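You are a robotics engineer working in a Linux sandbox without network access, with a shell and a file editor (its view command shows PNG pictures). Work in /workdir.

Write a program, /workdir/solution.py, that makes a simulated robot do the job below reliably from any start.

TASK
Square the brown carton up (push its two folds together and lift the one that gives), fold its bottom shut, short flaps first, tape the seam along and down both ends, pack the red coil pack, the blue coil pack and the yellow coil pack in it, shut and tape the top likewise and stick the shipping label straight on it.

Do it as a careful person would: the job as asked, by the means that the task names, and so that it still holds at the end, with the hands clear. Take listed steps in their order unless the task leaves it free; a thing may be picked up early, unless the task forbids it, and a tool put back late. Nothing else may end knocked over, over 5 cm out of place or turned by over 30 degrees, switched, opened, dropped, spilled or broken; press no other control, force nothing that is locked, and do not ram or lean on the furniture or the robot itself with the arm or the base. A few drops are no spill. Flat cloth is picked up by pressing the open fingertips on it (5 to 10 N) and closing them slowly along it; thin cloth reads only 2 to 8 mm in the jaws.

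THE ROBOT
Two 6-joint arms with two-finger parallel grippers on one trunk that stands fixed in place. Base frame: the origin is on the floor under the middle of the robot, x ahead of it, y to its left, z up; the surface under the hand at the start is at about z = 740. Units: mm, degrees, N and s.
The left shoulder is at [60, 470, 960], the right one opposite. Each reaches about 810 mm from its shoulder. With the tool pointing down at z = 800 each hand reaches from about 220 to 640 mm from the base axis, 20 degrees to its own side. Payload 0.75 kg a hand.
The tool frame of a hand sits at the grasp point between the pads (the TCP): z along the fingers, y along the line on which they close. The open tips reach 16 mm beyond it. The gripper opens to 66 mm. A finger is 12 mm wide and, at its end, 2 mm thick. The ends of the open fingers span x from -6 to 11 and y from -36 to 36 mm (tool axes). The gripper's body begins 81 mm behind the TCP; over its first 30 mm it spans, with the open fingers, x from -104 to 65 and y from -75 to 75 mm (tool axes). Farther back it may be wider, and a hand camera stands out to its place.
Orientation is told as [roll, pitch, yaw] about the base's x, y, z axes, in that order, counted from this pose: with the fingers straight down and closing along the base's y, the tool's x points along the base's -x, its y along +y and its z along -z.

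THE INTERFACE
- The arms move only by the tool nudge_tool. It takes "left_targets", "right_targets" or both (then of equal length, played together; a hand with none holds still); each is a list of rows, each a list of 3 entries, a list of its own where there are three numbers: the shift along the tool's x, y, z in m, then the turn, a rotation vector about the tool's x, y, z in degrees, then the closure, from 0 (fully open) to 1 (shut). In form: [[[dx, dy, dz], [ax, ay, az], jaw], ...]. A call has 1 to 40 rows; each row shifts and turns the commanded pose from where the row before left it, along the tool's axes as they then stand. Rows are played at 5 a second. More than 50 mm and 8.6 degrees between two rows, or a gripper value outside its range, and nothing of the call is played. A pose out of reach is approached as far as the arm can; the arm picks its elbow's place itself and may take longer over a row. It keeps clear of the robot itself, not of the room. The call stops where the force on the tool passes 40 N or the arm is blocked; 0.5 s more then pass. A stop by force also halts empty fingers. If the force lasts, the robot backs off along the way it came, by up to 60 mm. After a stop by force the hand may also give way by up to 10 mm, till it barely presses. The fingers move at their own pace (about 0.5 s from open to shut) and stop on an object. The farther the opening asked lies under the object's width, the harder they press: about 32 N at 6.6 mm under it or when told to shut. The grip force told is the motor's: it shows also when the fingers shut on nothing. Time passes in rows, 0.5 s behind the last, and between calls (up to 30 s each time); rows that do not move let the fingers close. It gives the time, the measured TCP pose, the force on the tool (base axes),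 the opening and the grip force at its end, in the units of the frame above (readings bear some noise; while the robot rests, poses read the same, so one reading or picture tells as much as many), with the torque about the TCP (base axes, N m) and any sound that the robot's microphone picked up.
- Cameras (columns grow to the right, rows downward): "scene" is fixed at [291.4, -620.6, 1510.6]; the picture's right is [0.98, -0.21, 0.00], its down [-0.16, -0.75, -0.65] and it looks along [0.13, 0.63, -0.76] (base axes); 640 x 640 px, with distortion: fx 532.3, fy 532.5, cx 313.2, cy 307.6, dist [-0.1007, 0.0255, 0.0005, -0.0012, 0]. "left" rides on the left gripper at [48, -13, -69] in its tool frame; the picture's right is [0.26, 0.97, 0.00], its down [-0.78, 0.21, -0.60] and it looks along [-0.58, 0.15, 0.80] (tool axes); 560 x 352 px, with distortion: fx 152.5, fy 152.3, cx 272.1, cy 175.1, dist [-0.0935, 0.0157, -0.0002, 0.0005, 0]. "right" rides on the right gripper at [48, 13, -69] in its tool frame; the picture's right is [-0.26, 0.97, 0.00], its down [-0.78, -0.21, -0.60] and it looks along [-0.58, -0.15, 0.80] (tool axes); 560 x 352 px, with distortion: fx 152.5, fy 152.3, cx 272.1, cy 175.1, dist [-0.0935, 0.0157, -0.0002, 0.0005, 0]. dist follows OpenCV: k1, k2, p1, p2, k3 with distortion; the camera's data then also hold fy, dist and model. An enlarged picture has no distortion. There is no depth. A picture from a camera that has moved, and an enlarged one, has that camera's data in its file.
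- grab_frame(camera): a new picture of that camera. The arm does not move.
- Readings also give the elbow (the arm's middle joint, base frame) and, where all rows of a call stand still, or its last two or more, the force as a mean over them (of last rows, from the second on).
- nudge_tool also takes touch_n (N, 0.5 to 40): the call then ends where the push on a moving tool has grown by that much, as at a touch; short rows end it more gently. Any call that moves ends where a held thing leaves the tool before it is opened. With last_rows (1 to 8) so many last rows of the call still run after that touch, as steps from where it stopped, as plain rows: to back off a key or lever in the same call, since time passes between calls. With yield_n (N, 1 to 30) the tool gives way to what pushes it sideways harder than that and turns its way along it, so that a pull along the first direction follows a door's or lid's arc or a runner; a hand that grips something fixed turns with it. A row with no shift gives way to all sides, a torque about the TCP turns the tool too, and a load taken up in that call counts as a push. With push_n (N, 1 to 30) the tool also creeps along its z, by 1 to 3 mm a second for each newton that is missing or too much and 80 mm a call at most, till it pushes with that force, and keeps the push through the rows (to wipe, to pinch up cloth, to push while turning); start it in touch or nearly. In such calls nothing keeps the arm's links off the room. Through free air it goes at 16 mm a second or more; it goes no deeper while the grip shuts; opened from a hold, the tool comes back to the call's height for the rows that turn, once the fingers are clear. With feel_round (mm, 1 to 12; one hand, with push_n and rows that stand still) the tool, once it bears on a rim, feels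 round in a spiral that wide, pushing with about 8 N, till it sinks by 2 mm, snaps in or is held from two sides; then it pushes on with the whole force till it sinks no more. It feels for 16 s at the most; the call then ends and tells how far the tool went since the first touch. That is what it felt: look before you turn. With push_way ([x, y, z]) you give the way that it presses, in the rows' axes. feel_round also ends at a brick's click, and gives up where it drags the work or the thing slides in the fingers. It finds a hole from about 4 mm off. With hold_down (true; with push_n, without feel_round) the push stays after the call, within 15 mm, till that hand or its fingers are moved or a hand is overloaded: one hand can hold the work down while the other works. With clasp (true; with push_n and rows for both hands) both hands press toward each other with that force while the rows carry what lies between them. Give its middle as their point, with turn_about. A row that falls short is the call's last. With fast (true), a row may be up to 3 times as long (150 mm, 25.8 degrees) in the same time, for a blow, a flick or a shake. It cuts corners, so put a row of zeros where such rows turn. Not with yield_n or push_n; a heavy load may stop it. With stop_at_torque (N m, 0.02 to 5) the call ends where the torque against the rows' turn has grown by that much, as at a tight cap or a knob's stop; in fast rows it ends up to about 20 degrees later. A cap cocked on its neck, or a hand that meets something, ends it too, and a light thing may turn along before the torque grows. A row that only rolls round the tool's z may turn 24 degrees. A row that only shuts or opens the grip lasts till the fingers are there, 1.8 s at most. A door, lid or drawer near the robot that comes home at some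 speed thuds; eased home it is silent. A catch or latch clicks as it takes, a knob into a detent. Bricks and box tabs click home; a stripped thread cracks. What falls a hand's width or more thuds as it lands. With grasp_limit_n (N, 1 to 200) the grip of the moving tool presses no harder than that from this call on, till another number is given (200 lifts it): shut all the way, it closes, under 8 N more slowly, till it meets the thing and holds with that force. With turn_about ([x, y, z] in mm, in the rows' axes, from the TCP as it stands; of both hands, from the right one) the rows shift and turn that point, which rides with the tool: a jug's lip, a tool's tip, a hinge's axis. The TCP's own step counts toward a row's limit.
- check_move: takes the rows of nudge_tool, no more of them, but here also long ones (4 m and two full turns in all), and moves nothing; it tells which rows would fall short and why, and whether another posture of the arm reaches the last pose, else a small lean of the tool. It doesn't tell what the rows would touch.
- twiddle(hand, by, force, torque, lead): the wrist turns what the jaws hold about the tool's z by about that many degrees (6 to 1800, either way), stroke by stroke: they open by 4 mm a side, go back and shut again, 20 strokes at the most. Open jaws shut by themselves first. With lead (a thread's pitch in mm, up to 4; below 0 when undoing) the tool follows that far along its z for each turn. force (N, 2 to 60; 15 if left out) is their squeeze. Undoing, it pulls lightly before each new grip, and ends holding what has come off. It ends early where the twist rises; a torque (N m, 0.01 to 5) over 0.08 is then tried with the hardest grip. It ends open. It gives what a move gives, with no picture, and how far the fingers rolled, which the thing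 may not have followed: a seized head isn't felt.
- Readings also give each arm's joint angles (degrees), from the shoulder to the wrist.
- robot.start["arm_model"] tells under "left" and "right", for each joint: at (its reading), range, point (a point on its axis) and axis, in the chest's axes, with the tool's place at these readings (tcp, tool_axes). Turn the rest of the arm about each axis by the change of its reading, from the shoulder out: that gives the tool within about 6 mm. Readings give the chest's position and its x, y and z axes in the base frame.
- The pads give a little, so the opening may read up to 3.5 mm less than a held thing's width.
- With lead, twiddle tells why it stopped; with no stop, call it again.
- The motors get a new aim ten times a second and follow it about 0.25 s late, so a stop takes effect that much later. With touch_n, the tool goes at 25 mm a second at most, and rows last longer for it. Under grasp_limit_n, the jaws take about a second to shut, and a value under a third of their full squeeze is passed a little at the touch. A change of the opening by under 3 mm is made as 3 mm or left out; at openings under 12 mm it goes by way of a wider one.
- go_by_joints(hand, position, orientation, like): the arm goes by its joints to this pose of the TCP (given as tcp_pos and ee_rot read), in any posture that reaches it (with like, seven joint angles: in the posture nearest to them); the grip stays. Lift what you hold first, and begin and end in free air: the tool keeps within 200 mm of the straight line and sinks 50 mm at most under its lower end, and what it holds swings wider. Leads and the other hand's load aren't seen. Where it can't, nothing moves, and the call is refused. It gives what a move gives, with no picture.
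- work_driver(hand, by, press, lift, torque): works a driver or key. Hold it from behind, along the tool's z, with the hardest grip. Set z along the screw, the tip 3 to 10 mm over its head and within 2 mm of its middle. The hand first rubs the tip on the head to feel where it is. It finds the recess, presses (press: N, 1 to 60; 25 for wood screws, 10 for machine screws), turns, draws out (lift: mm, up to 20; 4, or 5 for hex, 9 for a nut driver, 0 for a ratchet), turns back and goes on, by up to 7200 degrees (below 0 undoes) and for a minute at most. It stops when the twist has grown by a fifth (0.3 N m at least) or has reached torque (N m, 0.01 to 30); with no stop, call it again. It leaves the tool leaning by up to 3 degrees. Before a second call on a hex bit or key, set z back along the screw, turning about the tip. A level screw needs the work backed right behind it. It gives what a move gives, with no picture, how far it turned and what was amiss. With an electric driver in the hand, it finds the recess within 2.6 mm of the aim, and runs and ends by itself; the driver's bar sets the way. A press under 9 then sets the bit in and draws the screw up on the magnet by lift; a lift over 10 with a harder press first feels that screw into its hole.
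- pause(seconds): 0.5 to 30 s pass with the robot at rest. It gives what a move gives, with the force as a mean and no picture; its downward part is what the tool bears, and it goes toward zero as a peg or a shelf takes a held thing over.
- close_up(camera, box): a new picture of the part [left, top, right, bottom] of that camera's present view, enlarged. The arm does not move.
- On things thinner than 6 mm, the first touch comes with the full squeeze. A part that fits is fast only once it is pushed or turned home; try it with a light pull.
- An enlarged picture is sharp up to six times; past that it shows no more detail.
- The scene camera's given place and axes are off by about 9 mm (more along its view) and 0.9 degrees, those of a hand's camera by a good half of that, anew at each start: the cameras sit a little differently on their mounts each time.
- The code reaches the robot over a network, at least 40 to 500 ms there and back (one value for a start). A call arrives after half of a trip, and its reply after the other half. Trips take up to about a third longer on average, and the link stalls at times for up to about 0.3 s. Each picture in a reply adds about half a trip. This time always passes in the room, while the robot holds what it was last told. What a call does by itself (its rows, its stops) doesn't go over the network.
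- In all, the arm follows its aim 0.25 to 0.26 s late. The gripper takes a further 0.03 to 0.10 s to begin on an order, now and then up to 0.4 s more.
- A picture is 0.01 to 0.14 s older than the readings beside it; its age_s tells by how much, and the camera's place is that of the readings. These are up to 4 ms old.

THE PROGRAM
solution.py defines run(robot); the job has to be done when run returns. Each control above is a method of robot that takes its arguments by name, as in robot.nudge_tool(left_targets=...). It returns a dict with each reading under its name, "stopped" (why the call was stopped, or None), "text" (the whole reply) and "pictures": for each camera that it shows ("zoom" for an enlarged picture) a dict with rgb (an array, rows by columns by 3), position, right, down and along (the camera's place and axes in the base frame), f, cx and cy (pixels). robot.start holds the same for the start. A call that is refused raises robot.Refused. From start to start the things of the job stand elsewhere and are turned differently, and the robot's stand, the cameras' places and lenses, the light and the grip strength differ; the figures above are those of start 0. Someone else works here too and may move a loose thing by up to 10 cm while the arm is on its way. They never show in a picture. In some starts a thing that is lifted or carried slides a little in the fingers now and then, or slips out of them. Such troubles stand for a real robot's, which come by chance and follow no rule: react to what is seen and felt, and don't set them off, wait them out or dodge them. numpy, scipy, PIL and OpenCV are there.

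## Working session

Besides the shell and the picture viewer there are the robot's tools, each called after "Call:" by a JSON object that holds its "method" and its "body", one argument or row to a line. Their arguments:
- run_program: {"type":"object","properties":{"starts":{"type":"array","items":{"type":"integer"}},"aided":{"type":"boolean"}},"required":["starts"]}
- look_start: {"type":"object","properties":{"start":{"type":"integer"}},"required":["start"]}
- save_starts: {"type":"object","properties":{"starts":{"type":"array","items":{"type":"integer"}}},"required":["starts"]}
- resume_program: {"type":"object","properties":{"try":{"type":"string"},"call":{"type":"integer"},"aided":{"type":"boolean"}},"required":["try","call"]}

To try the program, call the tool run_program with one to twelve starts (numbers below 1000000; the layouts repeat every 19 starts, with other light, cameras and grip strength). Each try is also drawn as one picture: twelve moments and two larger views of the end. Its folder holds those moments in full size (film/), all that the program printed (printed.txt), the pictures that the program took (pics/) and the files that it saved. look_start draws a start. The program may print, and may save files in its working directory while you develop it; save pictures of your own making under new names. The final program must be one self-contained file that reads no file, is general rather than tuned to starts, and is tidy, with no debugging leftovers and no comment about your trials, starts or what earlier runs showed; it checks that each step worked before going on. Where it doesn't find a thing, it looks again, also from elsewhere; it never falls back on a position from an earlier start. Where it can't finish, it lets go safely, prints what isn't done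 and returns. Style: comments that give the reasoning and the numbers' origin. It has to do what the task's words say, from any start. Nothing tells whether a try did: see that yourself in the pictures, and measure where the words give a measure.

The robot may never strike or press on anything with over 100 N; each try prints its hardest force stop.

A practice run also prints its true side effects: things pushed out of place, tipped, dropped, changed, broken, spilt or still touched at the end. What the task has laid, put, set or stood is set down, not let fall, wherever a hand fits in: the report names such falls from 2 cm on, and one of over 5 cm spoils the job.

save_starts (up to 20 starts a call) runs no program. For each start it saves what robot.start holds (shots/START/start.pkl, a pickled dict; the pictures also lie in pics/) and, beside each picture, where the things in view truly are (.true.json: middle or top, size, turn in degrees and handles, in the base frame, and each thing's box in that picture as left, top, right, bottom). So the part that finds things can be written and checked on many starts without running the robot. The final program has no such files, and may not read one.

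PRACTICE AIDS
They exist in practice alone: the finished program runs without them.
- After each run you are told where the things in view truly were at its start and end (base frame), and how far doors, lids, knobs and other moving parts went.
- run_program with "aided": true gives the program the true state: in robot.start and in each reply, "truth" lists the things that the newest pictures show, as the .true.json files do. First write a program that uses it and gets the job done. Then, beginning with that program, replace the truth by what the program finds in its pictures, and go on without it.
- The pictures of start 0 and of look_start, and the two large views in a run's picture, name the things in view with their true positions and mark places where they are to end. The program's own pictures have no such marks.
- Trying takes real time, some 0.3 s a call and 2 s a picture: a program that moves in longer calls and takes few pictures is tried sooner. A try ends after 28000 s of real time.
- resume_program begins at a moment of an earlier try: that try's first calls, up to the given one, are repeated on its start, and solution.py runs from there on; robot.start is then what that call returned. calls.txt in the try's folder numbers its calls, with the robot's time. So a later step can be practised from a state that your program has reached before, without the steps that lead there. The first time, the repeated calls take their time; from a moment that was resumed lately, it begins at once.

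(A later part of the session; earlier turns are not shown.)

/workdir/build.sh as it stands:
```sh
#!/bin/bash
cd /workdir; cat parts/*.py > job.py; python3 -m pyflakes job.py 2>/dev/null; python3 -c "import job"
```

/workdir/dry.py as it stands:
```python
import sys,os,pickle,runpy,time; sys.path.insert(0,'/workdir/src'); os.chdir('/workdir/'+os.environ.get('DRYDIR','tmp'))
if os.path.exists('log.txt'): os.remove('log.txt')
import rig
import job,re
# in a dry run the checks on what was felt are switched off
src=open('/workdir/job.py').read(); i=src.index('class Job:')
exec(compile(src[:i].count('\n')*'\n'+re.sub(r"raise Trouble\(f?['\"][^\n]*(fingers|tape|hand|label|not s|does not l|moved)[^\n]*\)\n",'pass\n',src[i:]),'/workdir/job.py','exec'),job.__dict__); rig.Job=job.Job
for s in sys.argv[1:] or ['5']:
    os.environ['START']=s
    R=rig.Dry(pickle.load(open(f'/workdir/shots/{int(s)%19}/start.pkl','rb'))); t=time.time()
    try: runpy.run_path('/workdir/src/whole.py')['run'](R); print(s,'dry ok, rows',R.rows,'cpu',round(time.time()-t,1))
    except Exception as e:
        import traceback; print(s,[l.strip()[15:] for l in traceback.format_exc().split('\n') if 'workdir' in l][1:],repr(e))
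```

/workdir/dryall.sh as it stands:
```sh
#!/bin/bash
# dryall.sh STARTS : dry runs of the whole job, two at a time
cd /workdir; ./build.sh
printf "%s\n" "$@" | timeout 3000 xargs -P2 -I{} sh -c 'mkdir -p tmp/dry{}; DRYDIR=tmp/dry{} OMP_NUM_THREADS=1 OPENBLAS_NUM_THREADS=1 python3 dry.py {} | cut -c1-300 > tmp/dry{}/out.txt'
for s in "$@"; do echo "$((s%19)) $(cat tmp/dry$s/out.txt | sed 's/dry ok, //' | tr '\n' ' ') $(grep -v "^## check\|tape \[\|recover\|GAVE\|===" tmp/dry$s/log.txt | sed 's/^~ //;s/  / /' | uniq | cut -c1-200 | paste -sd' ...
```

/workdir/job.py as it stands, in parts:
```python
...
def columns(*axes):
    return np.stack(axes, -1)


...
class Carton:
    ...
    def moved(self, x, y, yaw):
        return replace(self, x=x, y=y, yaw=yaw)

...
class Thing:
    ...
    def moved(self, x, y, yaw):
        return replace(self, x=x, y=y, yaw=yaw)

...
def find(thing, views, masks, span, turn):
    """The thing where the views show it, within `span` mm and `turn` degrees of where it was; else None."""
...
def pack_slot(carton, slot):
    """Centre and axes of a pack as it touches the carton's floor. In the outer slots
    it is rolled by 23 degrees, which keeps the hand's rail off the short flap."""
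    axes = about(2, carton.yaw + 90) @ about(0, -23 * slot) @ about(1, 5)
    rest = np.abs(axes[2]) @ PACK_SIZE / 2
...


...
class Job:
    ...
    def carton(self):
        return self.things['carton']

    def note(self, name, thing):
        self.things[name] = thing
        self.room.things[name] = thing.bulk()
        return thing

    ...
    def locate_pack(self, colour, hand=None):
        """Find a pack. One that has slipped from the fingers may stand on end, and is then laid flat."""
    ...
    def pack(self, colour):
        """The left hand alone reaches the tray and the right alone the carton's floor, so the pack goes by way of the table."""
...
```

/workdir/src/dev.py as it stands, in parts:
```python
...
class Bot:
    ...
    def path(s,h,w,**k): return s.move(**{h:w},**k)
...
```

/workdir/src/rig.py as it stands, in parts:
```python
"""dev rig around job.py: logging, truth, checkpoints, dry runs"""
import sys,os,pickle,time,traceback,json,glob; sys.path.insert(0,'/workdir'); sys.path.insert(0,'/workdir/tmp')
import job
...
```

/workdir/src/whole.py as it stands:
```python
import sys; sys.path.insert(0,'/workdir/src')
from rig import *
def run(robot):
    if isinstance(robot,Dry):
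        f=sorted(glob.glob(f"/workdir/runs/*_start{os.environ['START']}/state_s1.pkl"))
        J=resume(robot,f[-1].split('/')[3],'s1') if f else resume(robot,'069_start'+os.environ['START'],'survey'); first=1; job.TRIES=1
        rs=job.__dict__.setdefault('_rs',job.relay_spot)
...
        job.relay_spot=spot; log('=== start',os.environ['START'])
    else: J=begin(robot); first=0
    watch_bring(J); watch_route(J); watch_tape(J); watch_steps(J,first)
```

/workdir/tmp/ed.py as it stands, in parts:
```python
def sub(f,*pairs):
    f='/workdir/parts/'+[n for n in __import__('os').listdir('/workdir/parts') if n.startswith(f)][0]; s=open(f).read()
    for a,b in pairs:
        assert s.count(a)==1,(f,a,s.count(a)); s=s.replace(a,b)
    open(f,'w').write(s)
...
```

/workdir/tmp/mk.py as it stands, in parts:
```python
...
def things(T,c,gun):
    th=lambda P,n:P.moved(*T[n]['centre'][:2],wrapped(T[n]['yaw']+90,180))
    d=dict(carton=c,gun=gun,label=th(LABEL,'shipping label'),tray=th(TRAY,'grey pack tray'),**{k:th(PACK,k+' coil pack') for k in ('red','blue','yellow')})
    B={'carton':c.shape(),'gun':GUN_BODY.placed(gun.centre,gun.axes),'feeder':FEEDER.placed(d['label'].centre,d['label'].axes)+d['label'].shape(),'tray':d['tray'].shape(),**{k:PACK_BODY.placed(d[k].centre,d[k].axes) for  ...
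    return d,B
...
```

```bash
cd /workdir && sed -n 485,735p parts/80_job.py
```

```text
    # ------------------------------------------------------------------------------- packing

    def lay_on_side(self):
        """The first of two quarter turns from bottom up to top up."""
        if not self.carton.lying:
            self.bring(FACING, lambda carton: [clasp_runs(carton, BACK_DOWN, 0)])
            candidates = landings(self.room, self.carton, BACK_DOWN, Carton(0, 0, 0, flaps=SHUT), lambda carton: [clasp_runs(carton, TOP_UP, 0)])
            self.tumble(BACK_DOWN, best_stand(candidates, self.carton))

    def stand_upright(self):
        """The second: to a place that leaves room to hand the packs over."""
        if not self.carton.lying:
            return
        upright = Carton(0, 0, 0, lying=False, other_flaps=SHUT)
        candidates = landings(self.room, self.carton, TOP_UP, upright, packing_runs)
        options = [best_stand(candidates, upright.moved(380, y, -90), 0.1) for y in (-160, -220, -280)]
        self.tumble(TOP_UP, max(options, key=lambda carton: min(relay_spot(self.room.supposing('carton', carton))[0], 12)))

    def locate_pack(self, colour, hand=None):
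        """Find a pack. One that has slipped from the fingers may stand on end, and is then laid flat."""
        for _ in range(3):
            was = self.things[colour]
            pack = self.locate(colour, replace(PACK, z=min(was.z, PACK.z)).moved(was.x, was.y, was.yaw), 130, 40, hand=hand)
            if pack.form is not ON_END.form:
                return pack
            run, after = toppling(self.room, pack, colour)
            self.approach(run, colour)
            self.body.move(run, step=8)
            self.note(colour, after)
        raise Trouble(f'the {colour} pack does not lie down')

    def note_pack(self, colour, pack):
        """Take note of where a pack lies. In the carton it takes up the nearest free slot."""
        along, across = (self.note(colour, pack).centre - self.carton.centre) @ columns(self.carton.along, self.carton.across)
        if abs(along) < LENGTH / 2 and abs(across) < WIDTH / 2:
            self.free_slots.remove(min(self.free_slots, key=lambda slot: abs(SLOT_WIDTH * slot - along)))
            self.packed.add(colour)
            del self.room.things[colour]

    def see_hold(self, hand, colour):
        """See how the pack now lies in the fingers. False if its sticker ought to show there and does not."""
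        hold = find_held_pack(self.body.look(hand), colour, self.pack_hold)
        self.pack_hold = self.pack_hold if hold is None else hold
        return hold is not None or self.things[colour].form is not PACK.form

    def take_pack(self, hand, colour, hold):
        body, arm, pack = self.body, self.body.arms[hand], self.things[colour]
        self.approach(picking_run(hand, pack, hold), colour)
        # The open fingers have only 6 mm to spare on each side, hence a second look from close by.
        pack = find(pack, [body.look(hand)], SOUGHT[colour].masks, 8, 6) or pack
        at = partial(pack_grip, pack.centre, pack.axes, hold=hold)
        body.go(hand, at(35), step=10, settle=1)
        body.go(hand, shifted(at(0), -at_height(arm.offset, 0)), step=8, settle=1)
        # A finger that stops short stands on the pack; or, by one that has fallen, on its neighbour, and takes it so much higher.
        self.pack_hold = hold + Y * arm.offset[2]
        astride = arm.offset[2] < 10 or pack.form is not PACK.form
        if not (astride and 38 < body.grip(hand, 0) < 60 and self.see_hold(hand, colour) and abs(self.pack_hold[0] - hold[0]) < 13):
            raise Trouble(f'the fingers missed the {colour} pack')
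        held = pack_in_hand(*self.pack_hold)
        del self.room.things[colour]
        arm.holds, arm.load, arm.cargo = colour, (PACK_WEIGHT, held.p), cargo_balls(PACK.body.placed(held.p, held.R), 27)
        body.go(hand, at(70), step=15)

    def set_pack_down(self, hand, centre, axes, height, hold, slack):
        """Lower the held pack till it stands, which may be `slack` mm sooner than thought, and let go."""
        body, arm = self.body, self.body.arms[hand]
        above, near, down = (pack_grip(centre, axes, up, hold=hold) for up in (height, 55, -3))
        body.go(hand, near, step=12, settle=1)
        # The hand lags by some mm, which is made up for before its rail and bracket pass the flaps' edges.
        lack = -at_height(arm.offset, 0)
        with contextlib.suppress(Stopped):
            body.go(hand, shifted(near, lack - Z * 10), shifted(down, lack), step=6, settle=2)
        if arm.pose.p[2] - down.p[2] > slack:
            raise Trouble('a pack has not gone down')
        self.note_pack(arm.holds, PACK_ON_TABLE.moved(*centre[:2], bearing(axes[:, 0])))
        arm.unload()
        body.grip(hand, OPEN)
        body.go(hand, above, step=15)

    def park_pack(self, hand):
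        """Set the held pack down where the right hand reaches it."""
        self.see_hold(hand, self.body.arms[hand].holds)
        spot = relay_spot(self.room, hand, self.pack_hold)[1]
        self.body.approach(hand, [pack_grip(spot.centre, spot.axes, up, hold=self.pack_hold) for up in (70, 0)])
        self.set_pack_down(hand, spot.centre, spot.axes, 70, self.pack_hold, 35)

    def pack(self, colour):
        """The left hand alone reaches the tray and the right alone the carton's floor, so the pack goes by way of the table."""
        if colour not in self.packed:
            self.note_pack(colour, self.locate_pack(colour))    # it may have slipped from the fingers into the carton
        if colour in self.packed:
            return
        pack = self.things[colour]
        # Someone may have put the pack close to the carton, which then has to make way.
        hand, hold = best_grip(self.room, pack, (colour, 'tray', 'carton'))
        ways = [picking_run(hand, pack, hold)] + ([picking_run(hand, relay_spot(self.room)[1])] if hand == 'left' else [])
        self.bring(FACING, packing_runs, avoid=np.vstack([swept_by(way) for way in ways]), enough=0)
        hand, hold = best_grip(self.room, pack, (colour, 'tray'))
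        if hand == 'left' or hold is not PACK_HOLD:
            self.take_pack(hand, colour, hold)
            self.park_pack(hand)
            self.locate_pack(colour, 'right')
        self.take_pack('right', colour, PACK_HOLD)
        slot = pack_slot(self.carton, self.free_slots[0])
        self.approach({'right': [pack_grip(*slot, up) for up in (170, 60, 0)]})
        # The pack may have sunk in the fingers. Only that is allowed for, since the flaps leave the hand no choice of place.
        if not self.see_hold('right', colour) or (np.abs(self.pack_hold - PACK_HOLD) > vec(13, 16, 10)).any():
            raise Trouble(f'the {colour} pack is not in the fingers as it should be')
        self.set_pack_down('right', *slot, 170, PACK_HOLD + np.maximum((self.pack_hold - PACK_HOLD) * Y, 0), 16)
        self.measure()

    # ----------------------------------------------------------------------------- labelling

    def set_for_labelling(self, avoid=NO_BALLS):
        """Have the carton stand within reach, but out of the hand's way to the feeder."""
        label = self.locate('label', self.things['label'], 130, 40)
        self.bring(range(-100, -29, 10), labelling_runs, avoid=np.vstack([avoid, swept_by({'right': peeling_run(label)}) + vec(0, 0, 0, 10)]))
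        return label

    def take_label(self):
        """Pinch the end that overhangs the feeder, and peel the label up and back off its backing."""
        body, label = self.body, self.set_for_labelling()
        _, before, astride, *peeling = run = peeling_run(label)
        self.approach({'right': run}, 'label')
        body.go('right', before, step=10, settle=1)
        body.go('right', shifted(astride, -body.right.offset), step=5, settle=1)
        body.grip('right', 0)
        body.go('right', *peeling, step=5, settle=1)
        view = body.look('right')
        if view.read(view.light > BRIGHT, label.shape().samples(15)).mean() > 0.5:
            raise Trouble('the label is still on its feeder')
        body.right.holds, body.right.cargo = 'label', cargo_balls(block(0, -20, 65, (LABEL_WIDTH, 60, 100)))

    def lay_label(self, place):
        """The label hangs from the fingers. Its far end is touched down first, and the rest laid round that."""
        body = self.body
        body.go('right', label_grip(place, -3, 100, 40, 0), step=10, settle=2)
        at = partial(label_grip, place.moved(*(place.centre - body.right.offset)[:2], place.yaw), pitch=40)
        body.go('right', *(at(LABEL_LENGTH / 2 - math.sqrt(98 ** 2 - up ** 2), up, opening=0) for up in (75, 55, 30, 4)), step=4, settle=1)
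        body.right.unload()
        self.label_laid = True
        body.go('right', at(-41, 6, opening=8), settle=3)
        body.pause(2)
        # The glue clings to the lower finger, so that is eased out. With the label loose the controller
        # can be very slow, and it breaks off a call that takes too long.
        body.rows_a_call = 6
        for along in range(-44, -70, -3):
            body.go('right', at(along, 6, opening=8))
        body.go('right', at(-90, 7, opening=8), at(-100, 50, opening=8), step=10)

    def press_label(self):
        """Smooth the label down with both fingertips, along its middle and along its edges."""
        body, label = self.body, label_place(self.carton)
        for opening in (16, 54):
            wiper = partial(label_wiper, label, opening=opening)
            body.approach('right', [wiper(45, 40), wiper(-48, 0)])
            body.go('right', wiper(45, 4), step=8)
            body.right.push = (-Z * 4.5, TIP_EDGE)
            body.go('right', wiper(45, 0), settle=4)
            body.go('right', wiper(-48, 0), step=5, settle=2)
            body.relax()
            body.go('right', wiper(-48, 15), step=3)
            body.go('right', wiper(-48, 45))

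    def stick_label(self):
        if not self.label_laid:
            if not self.body.right.holds:
                self.take_label()
            self.approach(labelling_runs(self.carton)[0])
            self.lay_label(label_place(self.carton))
        self.press_label()
        label = label_place(self.measure())
        found = find(label, self.views, partial(label_masks, z=label.z), 40, 20)
        self.label_laid = found is not None
        if found is None or abs(found.yaw - label.yaw) > 5:
            raise Trouble('the label is not seen straight on the carton')

    # ------------------------------------------------------------------------- the whole job

    def withdraw(self):
        for hand in HANDS:
            self.stand_back(hand)

    def recover(self):
        """After a step has gone wrong: get the hands free, see how the carton stands, and put the gun or a pack down."""
        body = self.body
        body.relax()
        for hand, arm in body.arms.items():
            if arm.holds not in (None, 'label') and arm.width < 10:
                # It has slipped out, so it is to be sought below the hand.
                self.note(arm.holds, self.things[arm.holds].moved(*arm.tip[:2], self.things[arm.holds].yaw))
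                arm.unload()
            body.back_off(hand)
        self.withdraw()
        if 'carton' in self.things:
            self.measure(self.carton, *self.or_else)
            self.withdraw()
        self.put_down()

    def put_down(self):
        for hand, arm in self.body.arms.items():
            if arm.holds == 'gun':
                self.put_gun()
            elif arm.holds in COLOURS:
                self.park_pack(hand)

    def put_label_back(self):
        if self.body.right.holds == 'label':
            self.body.approach('right', [label_grip(self.things['label'], along, up, 40, 0) for along, up in ((-3, 130), (-41, 4))])
            self.lay_label(self.things['label'])

    def attempt(self, what, step):
        """Each step begins from what is seen, so it can be begun again; it is then planned with more clearance."""
        for again in range(TRIES):
            self.room.caution = 4 * again
            try:
                if again:
                    self.recover()
                step()
                return True
            except Trouble as trouble:
                print(f'{what}: {trouble}')
        return False

    def give_up(self):
        """Let go of everything, even if the carton can no longer be made out."""
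        for step in (self.recover, self.put_down, self.put_label_back, self.withdraw):
            with contextlib.suppress(Trouble):
                step()

    def steps(self):
        def shutting(end):
            return [(f"fold the {end}'s short flaps", self.crease), (f"fold the {end}'s long flaps", self.fold),
                    (f'tape the {end}', self.seal)]

        return [('find the things', self.survey), ('move the gun aside', self.move_gun_aside), ('square the carton up', self.square),
                ('stand it bottom up', self.stand_bottom_up), *shutting('bottom'),
                ('lay it on its side', self.lay_on_side), ('stand it upright', self.stand_upright),
                *((f'pack the {colour} pack', partial(self.pack, colour)) for colour in COLOURS), *shutting('top'),
                ('put the gun back', self.return_gun), ('stick the label on', self.stick_label), ('take the hands away', self.withdraw)]


def run(robot):
    job = Job(robot)
    steps = job.steps()
    for done, (what, step) in enumerate(steps):
        if not job.attempt(what, step):
            job.give_up()
            print('Not done:', '; '.join(what for what, _ in steps[done:]))
            return
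    print('The carton is packed, taped and labelled.')
```

```bash
cd /workdir && cat tmp/starts; (./dryall.sh 3 > tmp/dry3.out 2>&1 &) ; sed -n 140,485p parts/80_job.py
```

```text
3002 2015 2016 3005 3006 3007 3008 2021 1015 3011 3012 1018 3014 3015 2028 2029 3018 3019 3020    def grip_gun(self):
        """Take the lying gun's handle between the fingers."""
        body = self.body
        gun = self.locate('gun', self.things['gun'], 130, 40)
        self.approach({'right': [gun_pick(gun, 90, opening=OPEN), gun_pick(gun)]}, 'gun')
        body.go('right', gun_pick(gun, 30))
        body.go('right', gun_pick(gun), step=8, settle=1)
        self.handle_width = body.grip('right', 0)
        found = find(gun, [body.look('right')], gun_masks, 60, 10) or gun
        if not 14 < self.handle_width < 28 or np.linalg.norm(found.centre - gun.centre) > 22:
            raise Trouble("the fingers missed their place on the gun's handle")
        self.gun_home = self.gun_home or gun
        return gun

    def release_gun(self, gun):
        self.body.grip('right', 54)
        self.body.go('right', gun_pick(gun, 110))
        found = self.locate('gun', gun, 130, 40, [self.body.look('right')])
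        if np.linalg.norm(found.centre - gun.centre) > 25 or abs(found.yaw - gun.yaw) > 15:
            raise Trouble('the gun does not lie where it was to')

    def slide_gun(self, target):
        gun = self.grip_gun()
        self.body.go('right', gun_pick(target, 1), step=8, turn=3, settle=1)
        self.release_gun(target)

    def move_gun_aside(self):
        self.berth = gun_berth(self.room, self.gun_home or self.things['gun'], self.carton)
        self.slide_gun(self.berth)

    def place_flat_carton(self):
        """Push the flat carton to where both hands have room to square it and to take it up."""
        def runs(carton):
            return [*squaring_runs(carton), clasp_runs(opened(carton), BOTTOM_UP, 0)]

        body = self.body
        for slack in range(3, 11):
            there, run, after = best_push(self.room, self.carton, runs)
            if run is None or room_for(self.room, runs(self.carton), HERE)[0] > min(there, 16) - slack:
                return
            (hand, (_, beside, *pushing, above)), = run.items()
            self.approach(run)
            body.go(hand, shifted(beside, Z * 5), step=10)
            # The rim is 4 to 8 mm high; the fingers stay just off the table, to which they would stick.
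            fix = body.feel_down({hand: beside})[hand] + Z * 1.5
            body.go(hand, *(shifted(pose, fix) for pose in (beside, *pushing)), step=5)
            body.go(hand, above)
            self.measure(after)

    def square(self):
        """Push the folds together till the right one gives, and swing it up and well past the right angle."""
        if self.carton.wall < 8:
            self.place_flat_carton()
        body, carton, start = self.body, self.carton, self.carton.wall
        if 79 < start < 100:
            return
        self.approach(squaring_runs(carton)[0])
        beside = {'left': fold_stop(carton, 10), 'right': fold_lifter(carton, start, 10)}
        body.move({hand: [shifted(pose, Z * 5)] for hand, pose in beside.items()}, step=10)
        # The folds are only a few mm high, and fingertips that press on the table stick to it.
        fix = {'right': np.zeros(3), **body.feel_down(beside if start < 8 else {'left': beside['left']})}

        def at_folds(left, right):
            return {'left': [shifted(pose, fix['left']) for pose in left], 'right': [shifted(pose, fix['right']) for pose in right]}

        body.move(at_folds([fold_stop(carton, 10, 1), fold_stop(carton, 3, 1), fold_stop(carton, -10, -1)],
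                           [fold_lifter(carton, start, gap, up) for gap, up in ((10, 1), (3, 1), (-3, -0.5))]), step=3, settle=2)
        # The hands were sent 10 and 3 mm into their folds, and are held back by as much between them.
        found = {'left': body.left.offset @ carton.along + 10, 'right': body.right.offset @ carton.along - 3}
        if abs(found['left'] - found['right']) > 8:
            raise Trouble('the fingers are not on the folds')
        fix = {hand: fix[hand] + carton.along * found[hand] for hand in HANDS}
        # (angle to reach, N toward the hinge, N round it). Pressing toward the hinge keeps the fingers in the
        # fold and the carton on the table; the left hand leans away from its wall, and leaves before it is met.
        for end, inward, onward in ((12, 16, 0), (30, 10, 0), (50, 8, 0), (72, 8, 0), (90, 6, 0), (110, 5, 0), (126, 4, 3), (OVERBENT, 3, 5)):
            if end > start:
                # A stretched arm's friction reads as up to 20 N more, so the left hand eases off short of the 40 N stop.
                fix['left'] -= carton.along * 0.7 * max(body.left.force - 28, 0)
                walls = np.linspace(start, end, 6)[1:]
                spoke = about(2, carton.yaw) @ about(1, -walls[2])
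                body.right.push = (spoke @ vec(-inward, 0, onward), TIP_EDGE)
                if end == 90:
                    body.go('left', fold_stop(carton, 25, 30, 30), fold_stop(carton, 145, 190, 30))
                stops = [fold_stop(carton, -8, -1) if end < 50 else fold_stop(carton, -4, 0, np.interp(wall, [30, 50], [16, 30])) for wall in walls]
                paths = at_folds(stops, [fold_lifter(carton, wall) for wall in walls])
                body.move(paths if end < 90 else {'right': paths['right']}, step=6)
                if body.right.offset @ spoke[:, 0] < -9:
                    raise Trouble('the fingers slipped off the fold')
                start = end
        body.pause(10)                         # the creases take a few seconds to set
        body.relax()
        body.go('right', *(shifted(fold_lifter(carton, wall), fix['right']) for wall in range(130, 84, -5)), step=8)
        body.shift('right', carton.along * 90 + Z * 20)
        if not 79 < self.measure(opened(carton)).wall < 100:
            raise Trouble('the carton is not square')

    def tumble(self, tumble, after):
        """Give the carton a quarter turn in the air, and set it down as `after`."""
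        body, before = self.body, self.carton
        self.approach(tumbling_run(before, tumble, after))
        start, end = before.centre, after.centre
        for gap, step in ((14, 12), (0, 8)):
            body.move(both(clasp, (tumble, start, before.yaw, 0, gap)), step=step)
        # The carton's weight twists it between the fingertips, and the joints' friction may take 5 N off their squeeze.
        body.press_together((before.yaw + after.yaw) / 2, 14 if tumble is BOTTOM_UP else 12, 1.1)
        body.move(both(clasp, (tumble, start, before.yaw)), settle=4)
        if abs((body.right.offset - body.left.offset) @ before.along) > 12:
            raise Trouble('the fingers are not on the end walls')
        self.or_else = [after]
        # At 915 the flaps' tips swing clear of the table.
        way = [(at_height(start, max(start[2] + 30, 880)), before.yaw, 0)]
        way += [(at_height(start + (end - start) * t, 915 if t < 1 else max(end[2] + 30, 860)), before.yaw + (after.yaw - before.yaw) * t, t)
                for t in np.linspace(0, 1, 7)[1:]]
        body.move(both(clasp, *((tumble, *stage) for stage in way)), step=10, turn=4)
        body.move(both(clasp, (tumble, end + Z * 10, after.yaw, 1)), step=6)
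        # The table's push would add to the squeeze, and with a stretched arm's friction trip the 40 N stop.
        body.press_together(after.yaw, 7)
        body.move(both(clasp, (tumble, end - Z * 2, after.yaw, 1)), step=3, settle=1)
        body.relax()
        body.move(both(clasp, (tumble, end, after.yaw, 1, 12), (tumble, end + Z * 70, after.yaw, 1, 25)), step=8)
        self.measure(after)

    def stand_bottom_up(self):
        if self.carton.lying:
            stand = best_stand(landings(self.room, self.carton, BOTTOM_UP, Carton(0, 0, 0, lying=False), sleeve_runs), self.carton)
            self.tumble(BOTTOM_UP, replace(stand, wall=self.carton.wall))

    # ------------------------------------------------------------------------ shutting an end

    def true_up(self, stand, wall):
        """Clasp the standing carton, shear it to the angle `wall`, and carry or drag it to the stand."""
        body, carton, stand = self.body, self.carton, replace(stand, wall=wall)
        self.approach(both(sleeve_clasp, (carton, 22, 50), (carton,), (stand,), (stand, 22, 50)))
        body.move(both(sleeve_clasp, (carton, 14)), step=12)
        body.move(both(sleeve_clasp, (carton,)), step=8)
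        body.press_together(carton.yaw, 11, 1.1)
        body.move(both(sleeve_clasp, (carton,)), settle=4)
        body.move(both(sleeve_clasp, (carton, 0, 8), (stand, 0, 8), (stand, 0, -3)), step=6, turn=2, settle=3)
        body.relax()
        body.move(both(sleeve_clasp, (stand, 12), (stand, 22, 50)), step=8)
        self.measure(replace(stand, wall=90))

    def set_for_folding(self):
        """Have the carton stand where there is room to fold it. While both ends are open it shears, and more
        than 2.5 degrees out of square the short flaps would catch on the long ones."""
        wall, shears = 90, self.carton.other_flaps != SHUT
        if not shears and room_for(self.room, sleeve_runs(self.carton)[-1:], HERE)[0] < -5:
            return self.bring(FACING, folding_runs, enough=4)
        for slack in (4, 6, 8, 10, 12):
            stand, skew = replace(self.carton, wall=90), (self.carton.wall - 90) * shears
            if min(room_for(self.room, folding_runs(stand), HERE), room_for_carton(self.room, stand, HERE))[0] < 8 - slack:
                stand = best_stand(stands(self.room, stand, FACING, sleeve_runs), stand, 0.4 / slack)
            elif abs(skew) < 2.5:
                return self.carton
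            # The walls spring back a little, so what one squeeze lacked is added to the next.
            wall -= skew * (0.25 if wall == 90 else 0.8)
            self.true_up(stand, wall)
        raise Trouble('the carton does not stay square')

    def crease(self):
        """Bend both short flaps in as far as they go, and hold them there. They spring back to about 72 degrees."""
        body, carton = self.body, self.set_for_folding()
        self.approach(folding_runs(carton)[0])
        body.move(both(short_flap, (carton, 0, 8)), step=15)
        for start, end, force in ((0, 50, 2), (50, 95, 2.5), (95, 120, 4)):
            for hand, arm in body.arms.items():
                arm.push = ((-SIDE[hand] * carton.along * cos(end) - Z * sin(end)) * force, FINGERTIP)
            body.move(both(short_flap, *((carton, angle) for angle in np.linspace(start, end, 4))), step=8, settle=1)
        body.pause(8)
        body.relax()
        body.move(both(short_flap, *((carton, angle, 8) for angle in np.linspace(120, 36, 5))), step=12)
        body.move({hand: [shifted(arm.goal, Z * 50 + SIDE[hand] * carton.along * 60)] for hand, arm in body.arms.items()})
        if min(self.measure(replace(carton, flaps=(72, 72, 0, 0))).flaps[:2]) < 50:
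            raise Trouble('a short flap is not creased')

    def pinch_flap(self, hand, angle):
        body = self.body
        body.go(hand, long_flap(hand, self.carton, angle, 0, 50), step=12)
        if body.grip(hand, 0) < 1.2:
            raise Trouble('the fingers missed a long flap')

    def bend_flap(self, hand, start, end, force):
        arm = self.body.arms[hand]
        arm.push = (-Z * force, FINGERTIP)
        angles = np.linspace(start, end, int(abs(end - start)) // 7 + 2)
        self.body.go(hand, *(long_flap(hand, self.carton, angle) for angle in angles), step=6, turn=3)
        if arm.width < 1.2 or np.linalg.norm(arm.offset) > 22:
            raise Trouble('a long flap does not follow the fingers')

    def fold(self):
        """Fold the long flaps over the short ones. Those stand up far enough to jam them, so the right
        hand holds them down until the far flap has them covered."""
        body, carton = self.body, self.set_for_folding()
        near, far = np.clip(carton.flaps[2:], 0, 50)
        _, wedging, pinching = folding_runs(carton)
        if far < 20:
            self.approach({**wedging, 'left': pinching['left']})
            body.go('right', wedge(carton, 12, 50), step=15)
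            body.grip('right', OPEN)
            body.right.push = (-Z * 2, FINGERTIP)
            body.go('right', wedge(carton, -18), step=4, settle=2)
        else:
            self.approach({'left': [long_flap('left', carton, far, 60, 50), *pinching['left']]})
        self.pinch_flap('left', far)
        self.bend_flap('left', far, 60, 3)
        if far < 20:
            body.right.push = NO_FORCE
            body.go('right', wedge(carton, -18, 40), wedge(carton, 100, 40), step=15)
        self.bend_flap('left', 60, CREASED, 3)
        body.approach('right', [long_flap('right', carton, near, 60, 50), *pinching['right']])
        self.pinch_flap('right', near)
        self.bend_flap('right', near, 52, 3)
        self.bend_flap('left', CREASED, 48, 1)    # out of the way of the right hand's lower finger
        self.bend_flap('right', 52, CREASED, 4)
        body.pause(6)
        body.relax()
        for state in ((50, 0, 0), (46, 0, 25), (46, 60, 25)):
            body.move(both(long_flap, (carton, *state)), step=10, settle=1)
        if min(self.measure(replace(carton, flaps=LOOSE)).flaps[2:]) < 20:
            raise Trouble('a long flap is not creased')

    def slide(self, *stops):
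        """Slide the standing carton through the stops between the hands. They are slippery, so it follows
        only along its length or turning on the spot."""
        body, way = self.body, [self.carton]
        for stop in stops:
            begin, end = ((carton.x, carton.y, carton.yaw) for carton in (way[-1], stop))
            way += [stop.moved(*place) for place in np.linspace(begin, end, int(abs(end[2] - begin[2])) // 15 + 2)[1:]]
        self.approach({hand: squeeze_runs(way[0])[hand] + [squeeze(hand, carton) for carton in way] for hand in HANDS})
        body.move(both(squeeze, (way[0], 15)))
        body.move(both(squeeze, (way[0],)), step=8)
        for before, after in itertools.pairwise(way):
            body.press_together((before.yaw + after.yaw) / 2, 6)
            body.move(both(squeeze, (after,)), step=10, turn=4, settle=3 * (before is way[0]))
        body.relax()
        body.move(both(squeeze, (way[-1], 15), (way[-1], 20, 60)))
        self.measure(way[-1])

    def bring(self, yaws, runs_for, cargo=(), avoid=NO_BALLS, enough=10):
        """Slide the carton to where there is room for runs_for(carton), unless it stands there."""
        for slack in (3, 6, 9):
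            here = min(room_for(self.room, runs_for(self.carton), HERE, cargo), room_for_carton(self.room, self.carton, HERE, avoid))[0]
            there, stops = (here, ()) if here > enough else best_slide(self.room, self.carton, yaws, runs_for, cargo, avoid)
            if here > there - slack:
                break
            self.slide(*stops)
        return self.carton

    # -------------------------------------------------------------------------------- taping

    def weigh_gun(self):
        """See how the gun lies in the hand, and have the arm allow for it. Returns its swing."""
        arm = self.body.right
        self.gun_swing = find_held_gun(self.body.look('right')) or self.gun_swing
        if arm.width < 10:
            raise Trouble('the gun is not in the hand')
        held = gun_in_hand(self.gun_swing)
        arm.load, arm.cargo = (GUN_WEIGHT, held.p + held.R @ GUN_BALANCE), gun_cargo(held)
        return self.gun_swing

    def take_gun(self):
        """Lift the gun and let it swing down in the fingers. It stops at about 53 degrees from the level,
        so tilting the hand adds to the swing."""
        body, gun = self.body, self.grip_gun()
        del self.room.things['gun']
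        body.right.holds, body.right.load = 'gun', (GUN_WEIGHT / 2, FINGERTIP)
        body.go('right', *(gun_raised(gun, angle) for angle in (15, 30, 45)), step=12)
        body.right.load = (GUN_WEIGHT, Z * 110)
        tilt = 0
        for _ in range(4):
            body.go('right', gun_raised(gun, 50, 80, tilt), step=15, turn=3, settle=3)
            missing = GUN_SWING - self.weigh_gun()
            if missing < 3:
                break
            tilt = min(tilt + missing, 45)
        body.go('right', gun_raised(gun, 50, 80))

    def put_gun(self):
        """Stand the gun on its nose and lay it down about that, in its berth."""
        body, gun = self.body, self.berth
        tilt = max(self.weigh_gun() - 55, 0)
        body.approach('right', [gun_raised(gun, 55, 70), gun_raised(gun, 55, 0, tilt), gun_pick(gun)])
        body.go('right', gun_raised(gun, 55, 15, tilt), step=12)
        body.right.load = (GUN_WEIGHT / 2, FINGERTIP)
        body.go('right', *(gun_raised(gun, angle, 0, tilt * angle / 55) for angle in (55, 45, 35, 25, 15, 6)), step=8)
        body.right.unload()
        body.go('right', gun_pick(self.note('gun', gun), 2), step=5, settle=2)
        self.release_gun(gun)

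    def tape(self):
        """Run the gun up the right end, along the seam and down the left end, and cut. The left hand holds
        the flaps shut until the tape does, and then the carton."""
        body, carton = self.body, self.carton
        self.approach(taping_runs(carton)[0])
        roller = Roller(body, carton, self.weigh_gun(), self.handle_width)
        body.go('left', flap_holder(carton, 40), step=6)
        for up, force in ((3, 4), (0, 8)):
            body.left.push = (-Z * force, FINGERTIP)
            body.go('left', flap_holder(carton, up), step=6, settle=2)
        if abs(body.left.offset[2]) > 14:
            raise Trouble('the fingers do not hold the flaps shut')
        roller.climb()
        roller.go(-50, ON_TOP, -18, (2, 7), 2, trim=Y)
        body.left.push = NO_FORCE
        body.shift('left', Z * 15, step=5)
        body.shift('left', Z * 25 + carton.across * 40 - carton.along * 20)
        self.note('carton', replace(carton, flaps=SHUT))
        body.approach('left', taping_runs(carton)[1]['left'])
        body.go('left', carton_holder(carton, 0), step=8)
        body.left.push = (-Z * 7, FINGERTIP)
        body.shift('left', 0, settle=3)
        roller.descend()
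        self.tape_laid = True
        roller.cut()
        body.relax()
        body.shift('left', Z * 80 + Y * 40)
        body.go('right', roller.pose(ON_WALL + 37, -5, -35), roller.pose(ON_WALL + 30, 50, -15), roller.pose(0, 82, -20), step=20)

    def looks_sealed(self):
        """Untaped flaps spring up to 45 degrees. Each end needs a look from close by."""
        carton = self.carton
        if not self.tape_laid or min(carton.flaps[2:]) < 62:
            return False
        tails = [self.body.look_at(hand, block(*carton.point(side * END, 0, TOP - 20), (10, 10, 10)), 220, (50, 60), carton.yaw + 90 - 90 * side)
                 for hand, side in SIDE.items()]
        return is_taped(carton, self.views + tails)

    def seal(self):
        if not self.looks_sealed():
            self.tape_laid = False
            self.bring(range(-55, -14, 5), taping_runs, [('right', gun_cargo(gun_in_hand(GUN_SWING)))])
            self.take_gun()
            self.tape()
            self.put_gun()
            self.measure()
            if not self.looks_sealed():
                raise Trouble('the tape does not cover the seam and both ends')
        self.tape_laid = False
        self.note('carton', replace(self.carton, flaps=SHUT))

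    def return_gun(self):
        """Slide the gun back to where it was found, with the carton clear of that place."""
        self.set_for_labelling(cargo_balls(self.gun_home.bulk()))
        self.slide_gun(self.gun_home)

    # ------------------------------------------------------------------------------- packing
```

```bash
cd /workdir && cat tmp/q6.py; echo ------; cat solution.py; echo ------; grep -n "def find\b\|def find(" -A32 parts/40_seeing.py; grep -n "def pack_slot" -A12 parts/70_poses.py; grep -n "PACK_ON_TABLE\|^PACK\b\|^SLOT" parts/*.py
```

```text
import sys,re; sys.path.insert(0,'/workdir/src')
from rig import *
from multiprocessing import Pool
def one(d):
    L=open(d+'/log.txt').read(); out=[]
    for i,colour in enumerate(COLOURS):
        m=re.search(rf'## checkpoint s{10+i} call (\d+)',L)
        if not m: continue
        f=max((f for f in glob.glob(d+'/m*.pkl') if int(f.split('/m')[-1][:-4])<=int(m[1])),key=lambda f:int(f.split('/m')[-1][:-4]))
        D=pickle.load(open(f,'rb')); V=unpack_views(D['views'],D['casts'],D['errors']); c=D['found']
        centre,axes=pack_slot(c,SLOTS[i]); p=PACK.moved(*centre[:2],c.yaw+90)
        r=find(p,V[:1],SOUGHT[colour].masks,30,15); r2=r or find(p,V,SOUGHT[colour].masks,30,15)
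        pts=replace(p,form=block(0,0,22,(110,70,1))).shape().samples(4)
        sh=V[0].read(V[0].mask(colour),pts).mean()
        out.append((f'{(r2.centre-c.centre)@c.along:4.0f}' if r2 else 'NONE')+('*' if r2 and not r else ' ')+f'{sh:.2f}')
    return d[-13:]+' '+' | '.join(out)
with Pool(2) as P: print('\n'.join(P.map(one,sorted(glob.glob('/workdir/runs/12[34]_start*')))))
------
import sys; sys.path.insert(0,'/workdir/src')
from rig import *
def run(robot):
    J=begin(robot,'/workdir/runs/124_start7014/state_s11.pkl'); upgrade(J); watch(J); watch_find(J); watch_bring(J); s=J.body.robot
    spd=job.Job.set_pack_down; done=[]
    def drop(j,hand,centre,axes,height,hold,slack):
        if height==170 and not done:
            done.append(1); j.body.go(hand,pack_grip(centre,axes,110,hold=hold),step=12); j.body.grip(hand,OPEN); j.body.grip(hand,0); raise Stopped('test drop')
        spd(j,hand,centre,axes,height,hold,slack)
    job.Job.set_pack_down=drop
    watch_steps(J,11,12); log(J.packed,J.free_slots,list(J.room.things))
------
218:def find(thing, views, masks, span, turn):
219-    """The thing where the views show it, within `span` mm and `turn` degrees of where it was; else None."""
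220-    masks = [masks(view) for view in views]
221-    scores = [inside - 1.5 * view.mask('table') for view, (inside, _) in zip(views, masks)]
222-    thing, score = search(thing, views, scores, span, turn)
223-    if score < 0.25:
224-        return None
225-    outlines = [view.outline(*pair, thing.shape(), 25) for view, pair in zip(views, masks)]
226-    fit = fit_outlines(lambda values: [thing.moved(*values).shape()], (thing.x, thing.y, thing.yaw), (15, 15, 10), [outlines], 18)
227-    return thing.moved(*fit.values) if fit.support > 40 and fit.doubt.max() < 2 else None
228-
229-
230-def find_fallen_pack(near, views, colour):
231-    """A pack known by its colour alone: lying or on end, whichever covers more of that; else None."""
232-    scores = [view.mask(colour) - 1.5 * view.mask('table') for view in views]
233-    pack = max((search(pack.moved(near.x, near.y, 0), views, scores, 130, turn) for pack, turn in ((UNMARKED, 90), (ON_END, 45))),
234-               key=lambda found: found[1])[0]
235-    return find(pack, views, lambda view: (view.mask(colour), view.mask('table', 'grey')), 8, 6)
236-
237-
238-def find_carton(carton, views, room, span=0):
239-    """The carton as the views show it, and the share of its outline that this explains. It is sought within
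240-    `span` mm of where it was expected; each hinge is first tried through its range."""
241-    def carton_for(values):
242-        return replace(carton.moved(*values[:3]), wall=max(values[3], 2), flaps=tuple(values[4:]) or carton.flaps)
243-
244-    def misfit(values):
245-        return np.minimum(np.abs(misses(carton_for(values).shape(), outlines)), 10).sum() + np.abs(values - guess).sum() / 2
246-
247-    masks = [carton_masks(view) for view in views]
248-    if span:
249-        carton = search(carton, views, [inside - 2.0 * outside for inside, outside in masks], span, span / 3)[0]
250-    outlines = [view.outline(*pair, carton.shape(), 60, room.on_bare_table) for view, pair in zip(views, masks)]
197:def pack_slot(carton, slot):
198-    """Centre and axes of a pack as it touches the carton's floor. In the outer slots
199-    it is rolled by 23 degrees, which keeps the hand's rail off the short flap."""
200-    axes = about(2, carton.yaw + 90) @ about(0, -23 * slot) @ about(1, 5)
201-    rest = np.abs(axes[2]) @ PACK_SIZE / 2
202-    return carton.point(SLOT_WIDTH * slot, 10, BOARD / 2 - SHORT_HINGE + rest), axes
203-
204-
205-def picking_run(hand, pack, hold=PACK_HOLD):
206-    return {hand: [pack_grip(pack.centre, pack.axes, up, OPEN, hold) for up in (70, 25, 0)]}
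207-
208-
209-def toppling(room, pack, colour):
parts/30_shapes.py:132:PACK = Thing(block(0, 0, 22, STICKER_SIZE), block(0, 0, 0, PACK_SIZE), TABLE + 26)
parts/30_shapes.py:133:PACK_ON_TABLE = replace(PACK, z=TABLE + PACK_SIZE[2] / 2)
parts/70_poses.py:194:SLOTS, SLOT_WIDTH = (0, 1, -1), 65             # the middle one first, while the fingers have room on both sides
parts/70_poses.py:436:        pack = replace(PACK_ON_TABLE, yaw=yaw)
parts/80_job.py:559:        self.note_pack(arm.holds, PACK_ON_TABLE.moved(*centre[:2], bearing(axes[:, 0])))
```

```bash
cd /workdir && cat tmp/ed.py; cat tmp/dry3.out; cat > tmp/e3.py <<'EOF'
import sys; sys.path.insert(0,'/workdir/tmp')
from ed import *
sub('80',
('''    def note_pack(self, colour, pack):
        """Take note of where a pack lies. In the carton it takes up the nearest free slot."""
        along, across = (self.note(colour, pack).centre - self.carton.centre) @ columns(self.carton.along, self.carton.across)
        if abs(along) < LENGTH / 2 and abs(across) < WIDTH / 2:
            self.free_slots.remove(min(self.free_slots, key=lambda slot: abs(SLOT_WIDTH * slot - along)))
            self.packed.add(colour)
            del self.room.things[colour]
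''','''    def slot_under(self, pack):
        """The nearest free slot if the pack is within the carton's walls, else None."""
        along, across = (pack.centre - self.carton.centre) @ columns(self.carton.along, self.carton.across)
        inside = abs(along) < LENGTH / 2 and abs(across) < WIDTH / 2
        return min(self.free_slots, key=lambda slot: abs(SLOT_WIDTH * slot - along)) if inside else None

    def look_inside(self, colour):
        """A pack that has slipped from the fingers over the carton, if the last look from above shows it there; else None."""
        slot = self.slot_under(self.things[colour])
        if slot is None:
            return None
        centre, _ = pack_slot(self.carton, slot)
        return find(PACK.moved(*centre[:2], self.carton.yaw + 90), self.views, SOUGHT[colour].masks, 40, 15)

    def note_pack(self, colour, pack):
        slot = self.slot_under(self.note(colour, pack))
        if slot is not None:
            self.free_slots.remove(slot)
            self.packed.add(colour)
            del self.room.things[colour]
'''),
('''            self.note_pack(colour, self.locate_pack(colour))    # it may have slipped from the fingers into the carton
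''','''            self.note_pack(colour, self.look_inside(colour) or self.locate_pack(colour))
'''))
EOF
sleep 45; cat tmp/dry3.out
```

```text
def sub(f,*pairs):
    f='/workdir/parts/'+[n for n in __import__('os').listdir('/workdir/parts') if n.startswith(f)][0]; s=open(f).read()
    for a,b in pairs:
        assert s.count(a)==1,(f,a,s.count(a)); s=s.replace(a,b)
    open(f,'w').write(s)
def cut(f,a,b,new):
    f='/workdir/parts/'+[n for n in __import__('os').listdir('/workdir/parts') if n.startswith(f)][0]; s=open(f).read()
    assert s.count(a)==1,(f,a,s.count(a)); i=s.index(a); j=s.index(b,i+1) if b else len(s); open(f,'w').write(s[:i]+new+s[j:])
```

```bash
cd /workdir && for i in $(seq 40); do pgrep -f dry.py >/dev/null || break; sleep 3; done; cat tmp/dry3.out; python3 tmp/e3.py && ./build.sh
```

```text
3 3 rows 4995 cpu 86.4  tapi 390,-210,-40 12|<lam 360,-180,-80 20|relay 17|relay 22|relay 17|pack 12|relay 17|pack 12|relay 17|pack 12|relay 17|tapi 410,-160,-35 14|labe 400,-140,-80 22|labe 22
```

Call:
{"method": "resume_program", "body": {
  "try": "124_start7014",
  "call": 473
}}

```text
start 7014: the program ran to its end; ended at 1267 s after 133 calls; force stops 0; side effects: order pack yellow was dropped, not set down; yellow coil pack was let fall 12 cm into its place; picture: runs/127_start7014/film.png
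truly, at the start (base frame, mm): red coil pack middle [395.0, 283.0, 766.0], turned -102.0 degrees; brown carton inside top [404.0, -73.0, 818.0], turned -113.0 degrees; blue coil pack middle [375.0, 197.0, 766.0], turned -104.0 degrees; yellow coil pack middle [354.0, 112.0, 766.0], turned -101.0 degrees; shipping label middle [590.0, -368.0, 815.0], turned -100.0 degrees; brown carton back bottom flap middle [305.0, -194.0, 751.0], turned to 0.0 degrees (shut 90.0, open 0.0); brown carton front bottom flap middle [363.0, -56.0, 742.0], turned to 0.0 degrees (shut 90.0, open 0.0); brown carton back wall middle [387.0, -229.0, 751.0], turned to 178.0 degrees (shut 90.0, open 0.0); brown carton left bottom flap middle [381.0, -25.0, 748.0], turned to 0.0 degrees (shut 90.0, open 0.0); brown carton right bottom flap middle [295.0, -228.0, 744.0], turned to -0.0 degrees (shut 90.0, open 0.0); grey pack tray middle [375.0, 197.0, 747.0], turned -103.0 degrees; brown carton left wall middle [459.0, -58.0, 748.0], turned to 2.0 degrees (shut 90.0, open 0.0); brown carton right wall middle [374.0, -261.0, 744.0], turned to 2.0 degrees (shut 90.0, open 0.0); brown carton back top flap middle [469.0, -263.0, 751.0], turned to 0.0 degrees (shut 90.0, open 0.0); brown carton front top flap middle [527.0, -125.0, 742.0], turned to 0.0 degrees (shut 90.0, open 0.0); brown carton left top flap middle [537.0, -91.0, 748.0], turned to 0.0 degrees (shut 90.0, open 0.0)
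truly, at the end (base frame, mm): brown carton middle [477.0, -111.0, 792.0], turned -96.0 degrees; red coil pack middle [409.0, -100.0, 765.0], turned -96.0 degrees; blue coil pack middle [404.0, -168.0, 769.0], turned -98.0 degrees; yellow coil pack middle [415.0, -42.0, 769.0], turned -96.0 degrees; shipping label middle [590.0, -368.0, 815.0], turned -100.0 degrees; brown carton left top flap middle [409.0, -28.0, 849.0], turned to 75.6 degrees (shut 90.0, open 0.0); brown carton right top flap middle [393.0, -177.0, 849.0], turned to 75.4 degrees (shut 90.0, open 0.0); brown carton back top flap middle [325.0, -95.0, 881.0], turned to 1.1 degrees (shut 90.0, open 0.0); brown carton left wall middle [413.0, 9.0, 792.0], turned to 89.9 degrees (shut 90.0, open 0.0); grey pack tray middle [375.0, 197.0, 747.0], turned -103.0 degrees; brown carton right wall middle [389.0, -214.0, 792.0], turned to 89.9 degrees (shut 90.0, open 0.0); brown carton front top flap middle [477.0, -111.0, 881.0], turned to -0.3 degrees (shut 90.0, open 0.0); brown carton left bottom flap middle [409.0, -29.0, 745.0], turned to 89.7 degrees (shut 90.0, open 0.0); brown carton back wall middle [324.0, -95.0, 792.0], turned to 90.1 degrees (shut 90.0, open 0.0); blue work shirt middle [626.0, 288.0, 784.0], its own corners (two of the hem, then the upper outer ends) [[533.0, 280.0, 743.0], [636.0, 305.0, 742.0], [545.0, 164.0, 752.0], [558.0, 347.0, 741.0]], the middle of its top edge [734.0, 256.0, 745.0], 12% lying open; red tape gun middle [349.0, -552.0, 769.0], turned -54.0 degrees
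truly, parts that move: brown carton back bottom flap turns from 90 (shut) to 0 (open) degrees: 0 at the start, 0 to 90 on the way, 90 at the end; brown carton front bottom flap turns from 90 (shut) to 0 (open) degrees: 0 at the start, 0 to 90.1 on the way, 90 at the end; brown carton back wall turns from 90 (shut) to 0 (open) degrees: 178 at the start, 90 to 178 on the way, 90.1 at the end; brown carton left bottom flap turns from 90 (shut) to 0 (open) degrees: 0 at the start, 0 to 89.8 on the way, 89.7 at the end; brown carton right bottom flap turns from 90 (shut) to 0 (open) degrees: -0 at the start, -0 to 89.8 on the way, 89.7 at the end; brown carton left wall turns from 90 (shut) to 0 (open) degrees: 2 at the start, 2 to 90 on the way, 89.9 at the end; brown carton right wall turns from 90 (shut) to 0 (open) degrees: 2 at the start, 2 to 90 on the way, 89.9 at the end; brown carton back top flap turns from 90 (shut) to 0 (open) degrees: 0 at the start, 0 to 1.1 on the way, 1.1 at the end
pack the yellow pack: the fingers missed the yellow pack
pack the yellow pack: test drop
```

```bash
cd /workdir && tail -22 runs/127_start7014/log.txt | cut -c1-220; cat src/whole.py
```

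```text
[485] hold yellow [31.  8. 28.]
[487] hold yellow [32.  8. 28.]
[495] find yellow coil pack 130 (318,18,-15) 
[500] find yellow coil pack 8 (321,19,-15) 
[502] TROUBLE pack the yellow pack: the fingers missed the yellow pack ['pack2344', 'take_pack2299']
[502] recover
[515] seen (426.0,-148.2) -79.8 w91 f[ 3 -1 -2  2] 0.95 d [-1.  0.] 
[520] find yellow coil pack 130 (380,24,-14) 
[537] seen (434.8,-179.9) -79.5 w91 f[2 1 2 1] 0.98 d [-1. -2.] 
~ pack 435,-180,-79 11
[543] find yellow coil pack 8 (382,22,-14) 
[547] hold yellow [33.  7. 27.]
[553] hold yellow [33.  8. 27.]
[556] TROUBLE pack the yellow pack: test drop ['pack2350']
[556] recover
[566] seen (435.9,-180.0) -79.2 w90 f[ 2  1 -3  2] 0.96 d [ 1. -0.] 
[568] find yellow coil pack 40 (428,-119,14) 
## checkpoint s12 call 568 t 1178.0
[588] seen (399.1,-99.8) -96.7 w90 f[2 2 2 1] 0.99 d [-1.  0.] 
[606] seen (398.8,-100.1) -96.4 w90 f[74 72  0  2] 0.93 d [-0. -0.] 
## checkpoint s13 call 606 t None
{'red', 'blue', 'yellow'} [] ['carton', 'label', 'tray', 'gun']
import sys; sys.path.insert(0,'/workdir/src')
from rig import *
def run(robot):
    if isinstance(robot,Dry):
        f=sorted(glob.glob(f"/workdir/runs/*_start{os.environ['START']}/state_s1.pkl"))
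        J=resume(robot,f[-1].split('/')[3],'s1') if f else resume(robot,'069_start'+os.environ['START'],'survey'); first=1; job.TRIES=1
        rs=job.__dict__.setdefault('_rs',job.relay_spot)
        def spot(*a): x=rs(*a); log('~ relay',int(x[0])); return x
        job.relay_spot=spot; log('=== start',os.environ['START'])
    else: J=begin(robot); first=0
    watch_bring(J); watch_route(J); watch_tape(J); watch_steps(J,first)
```

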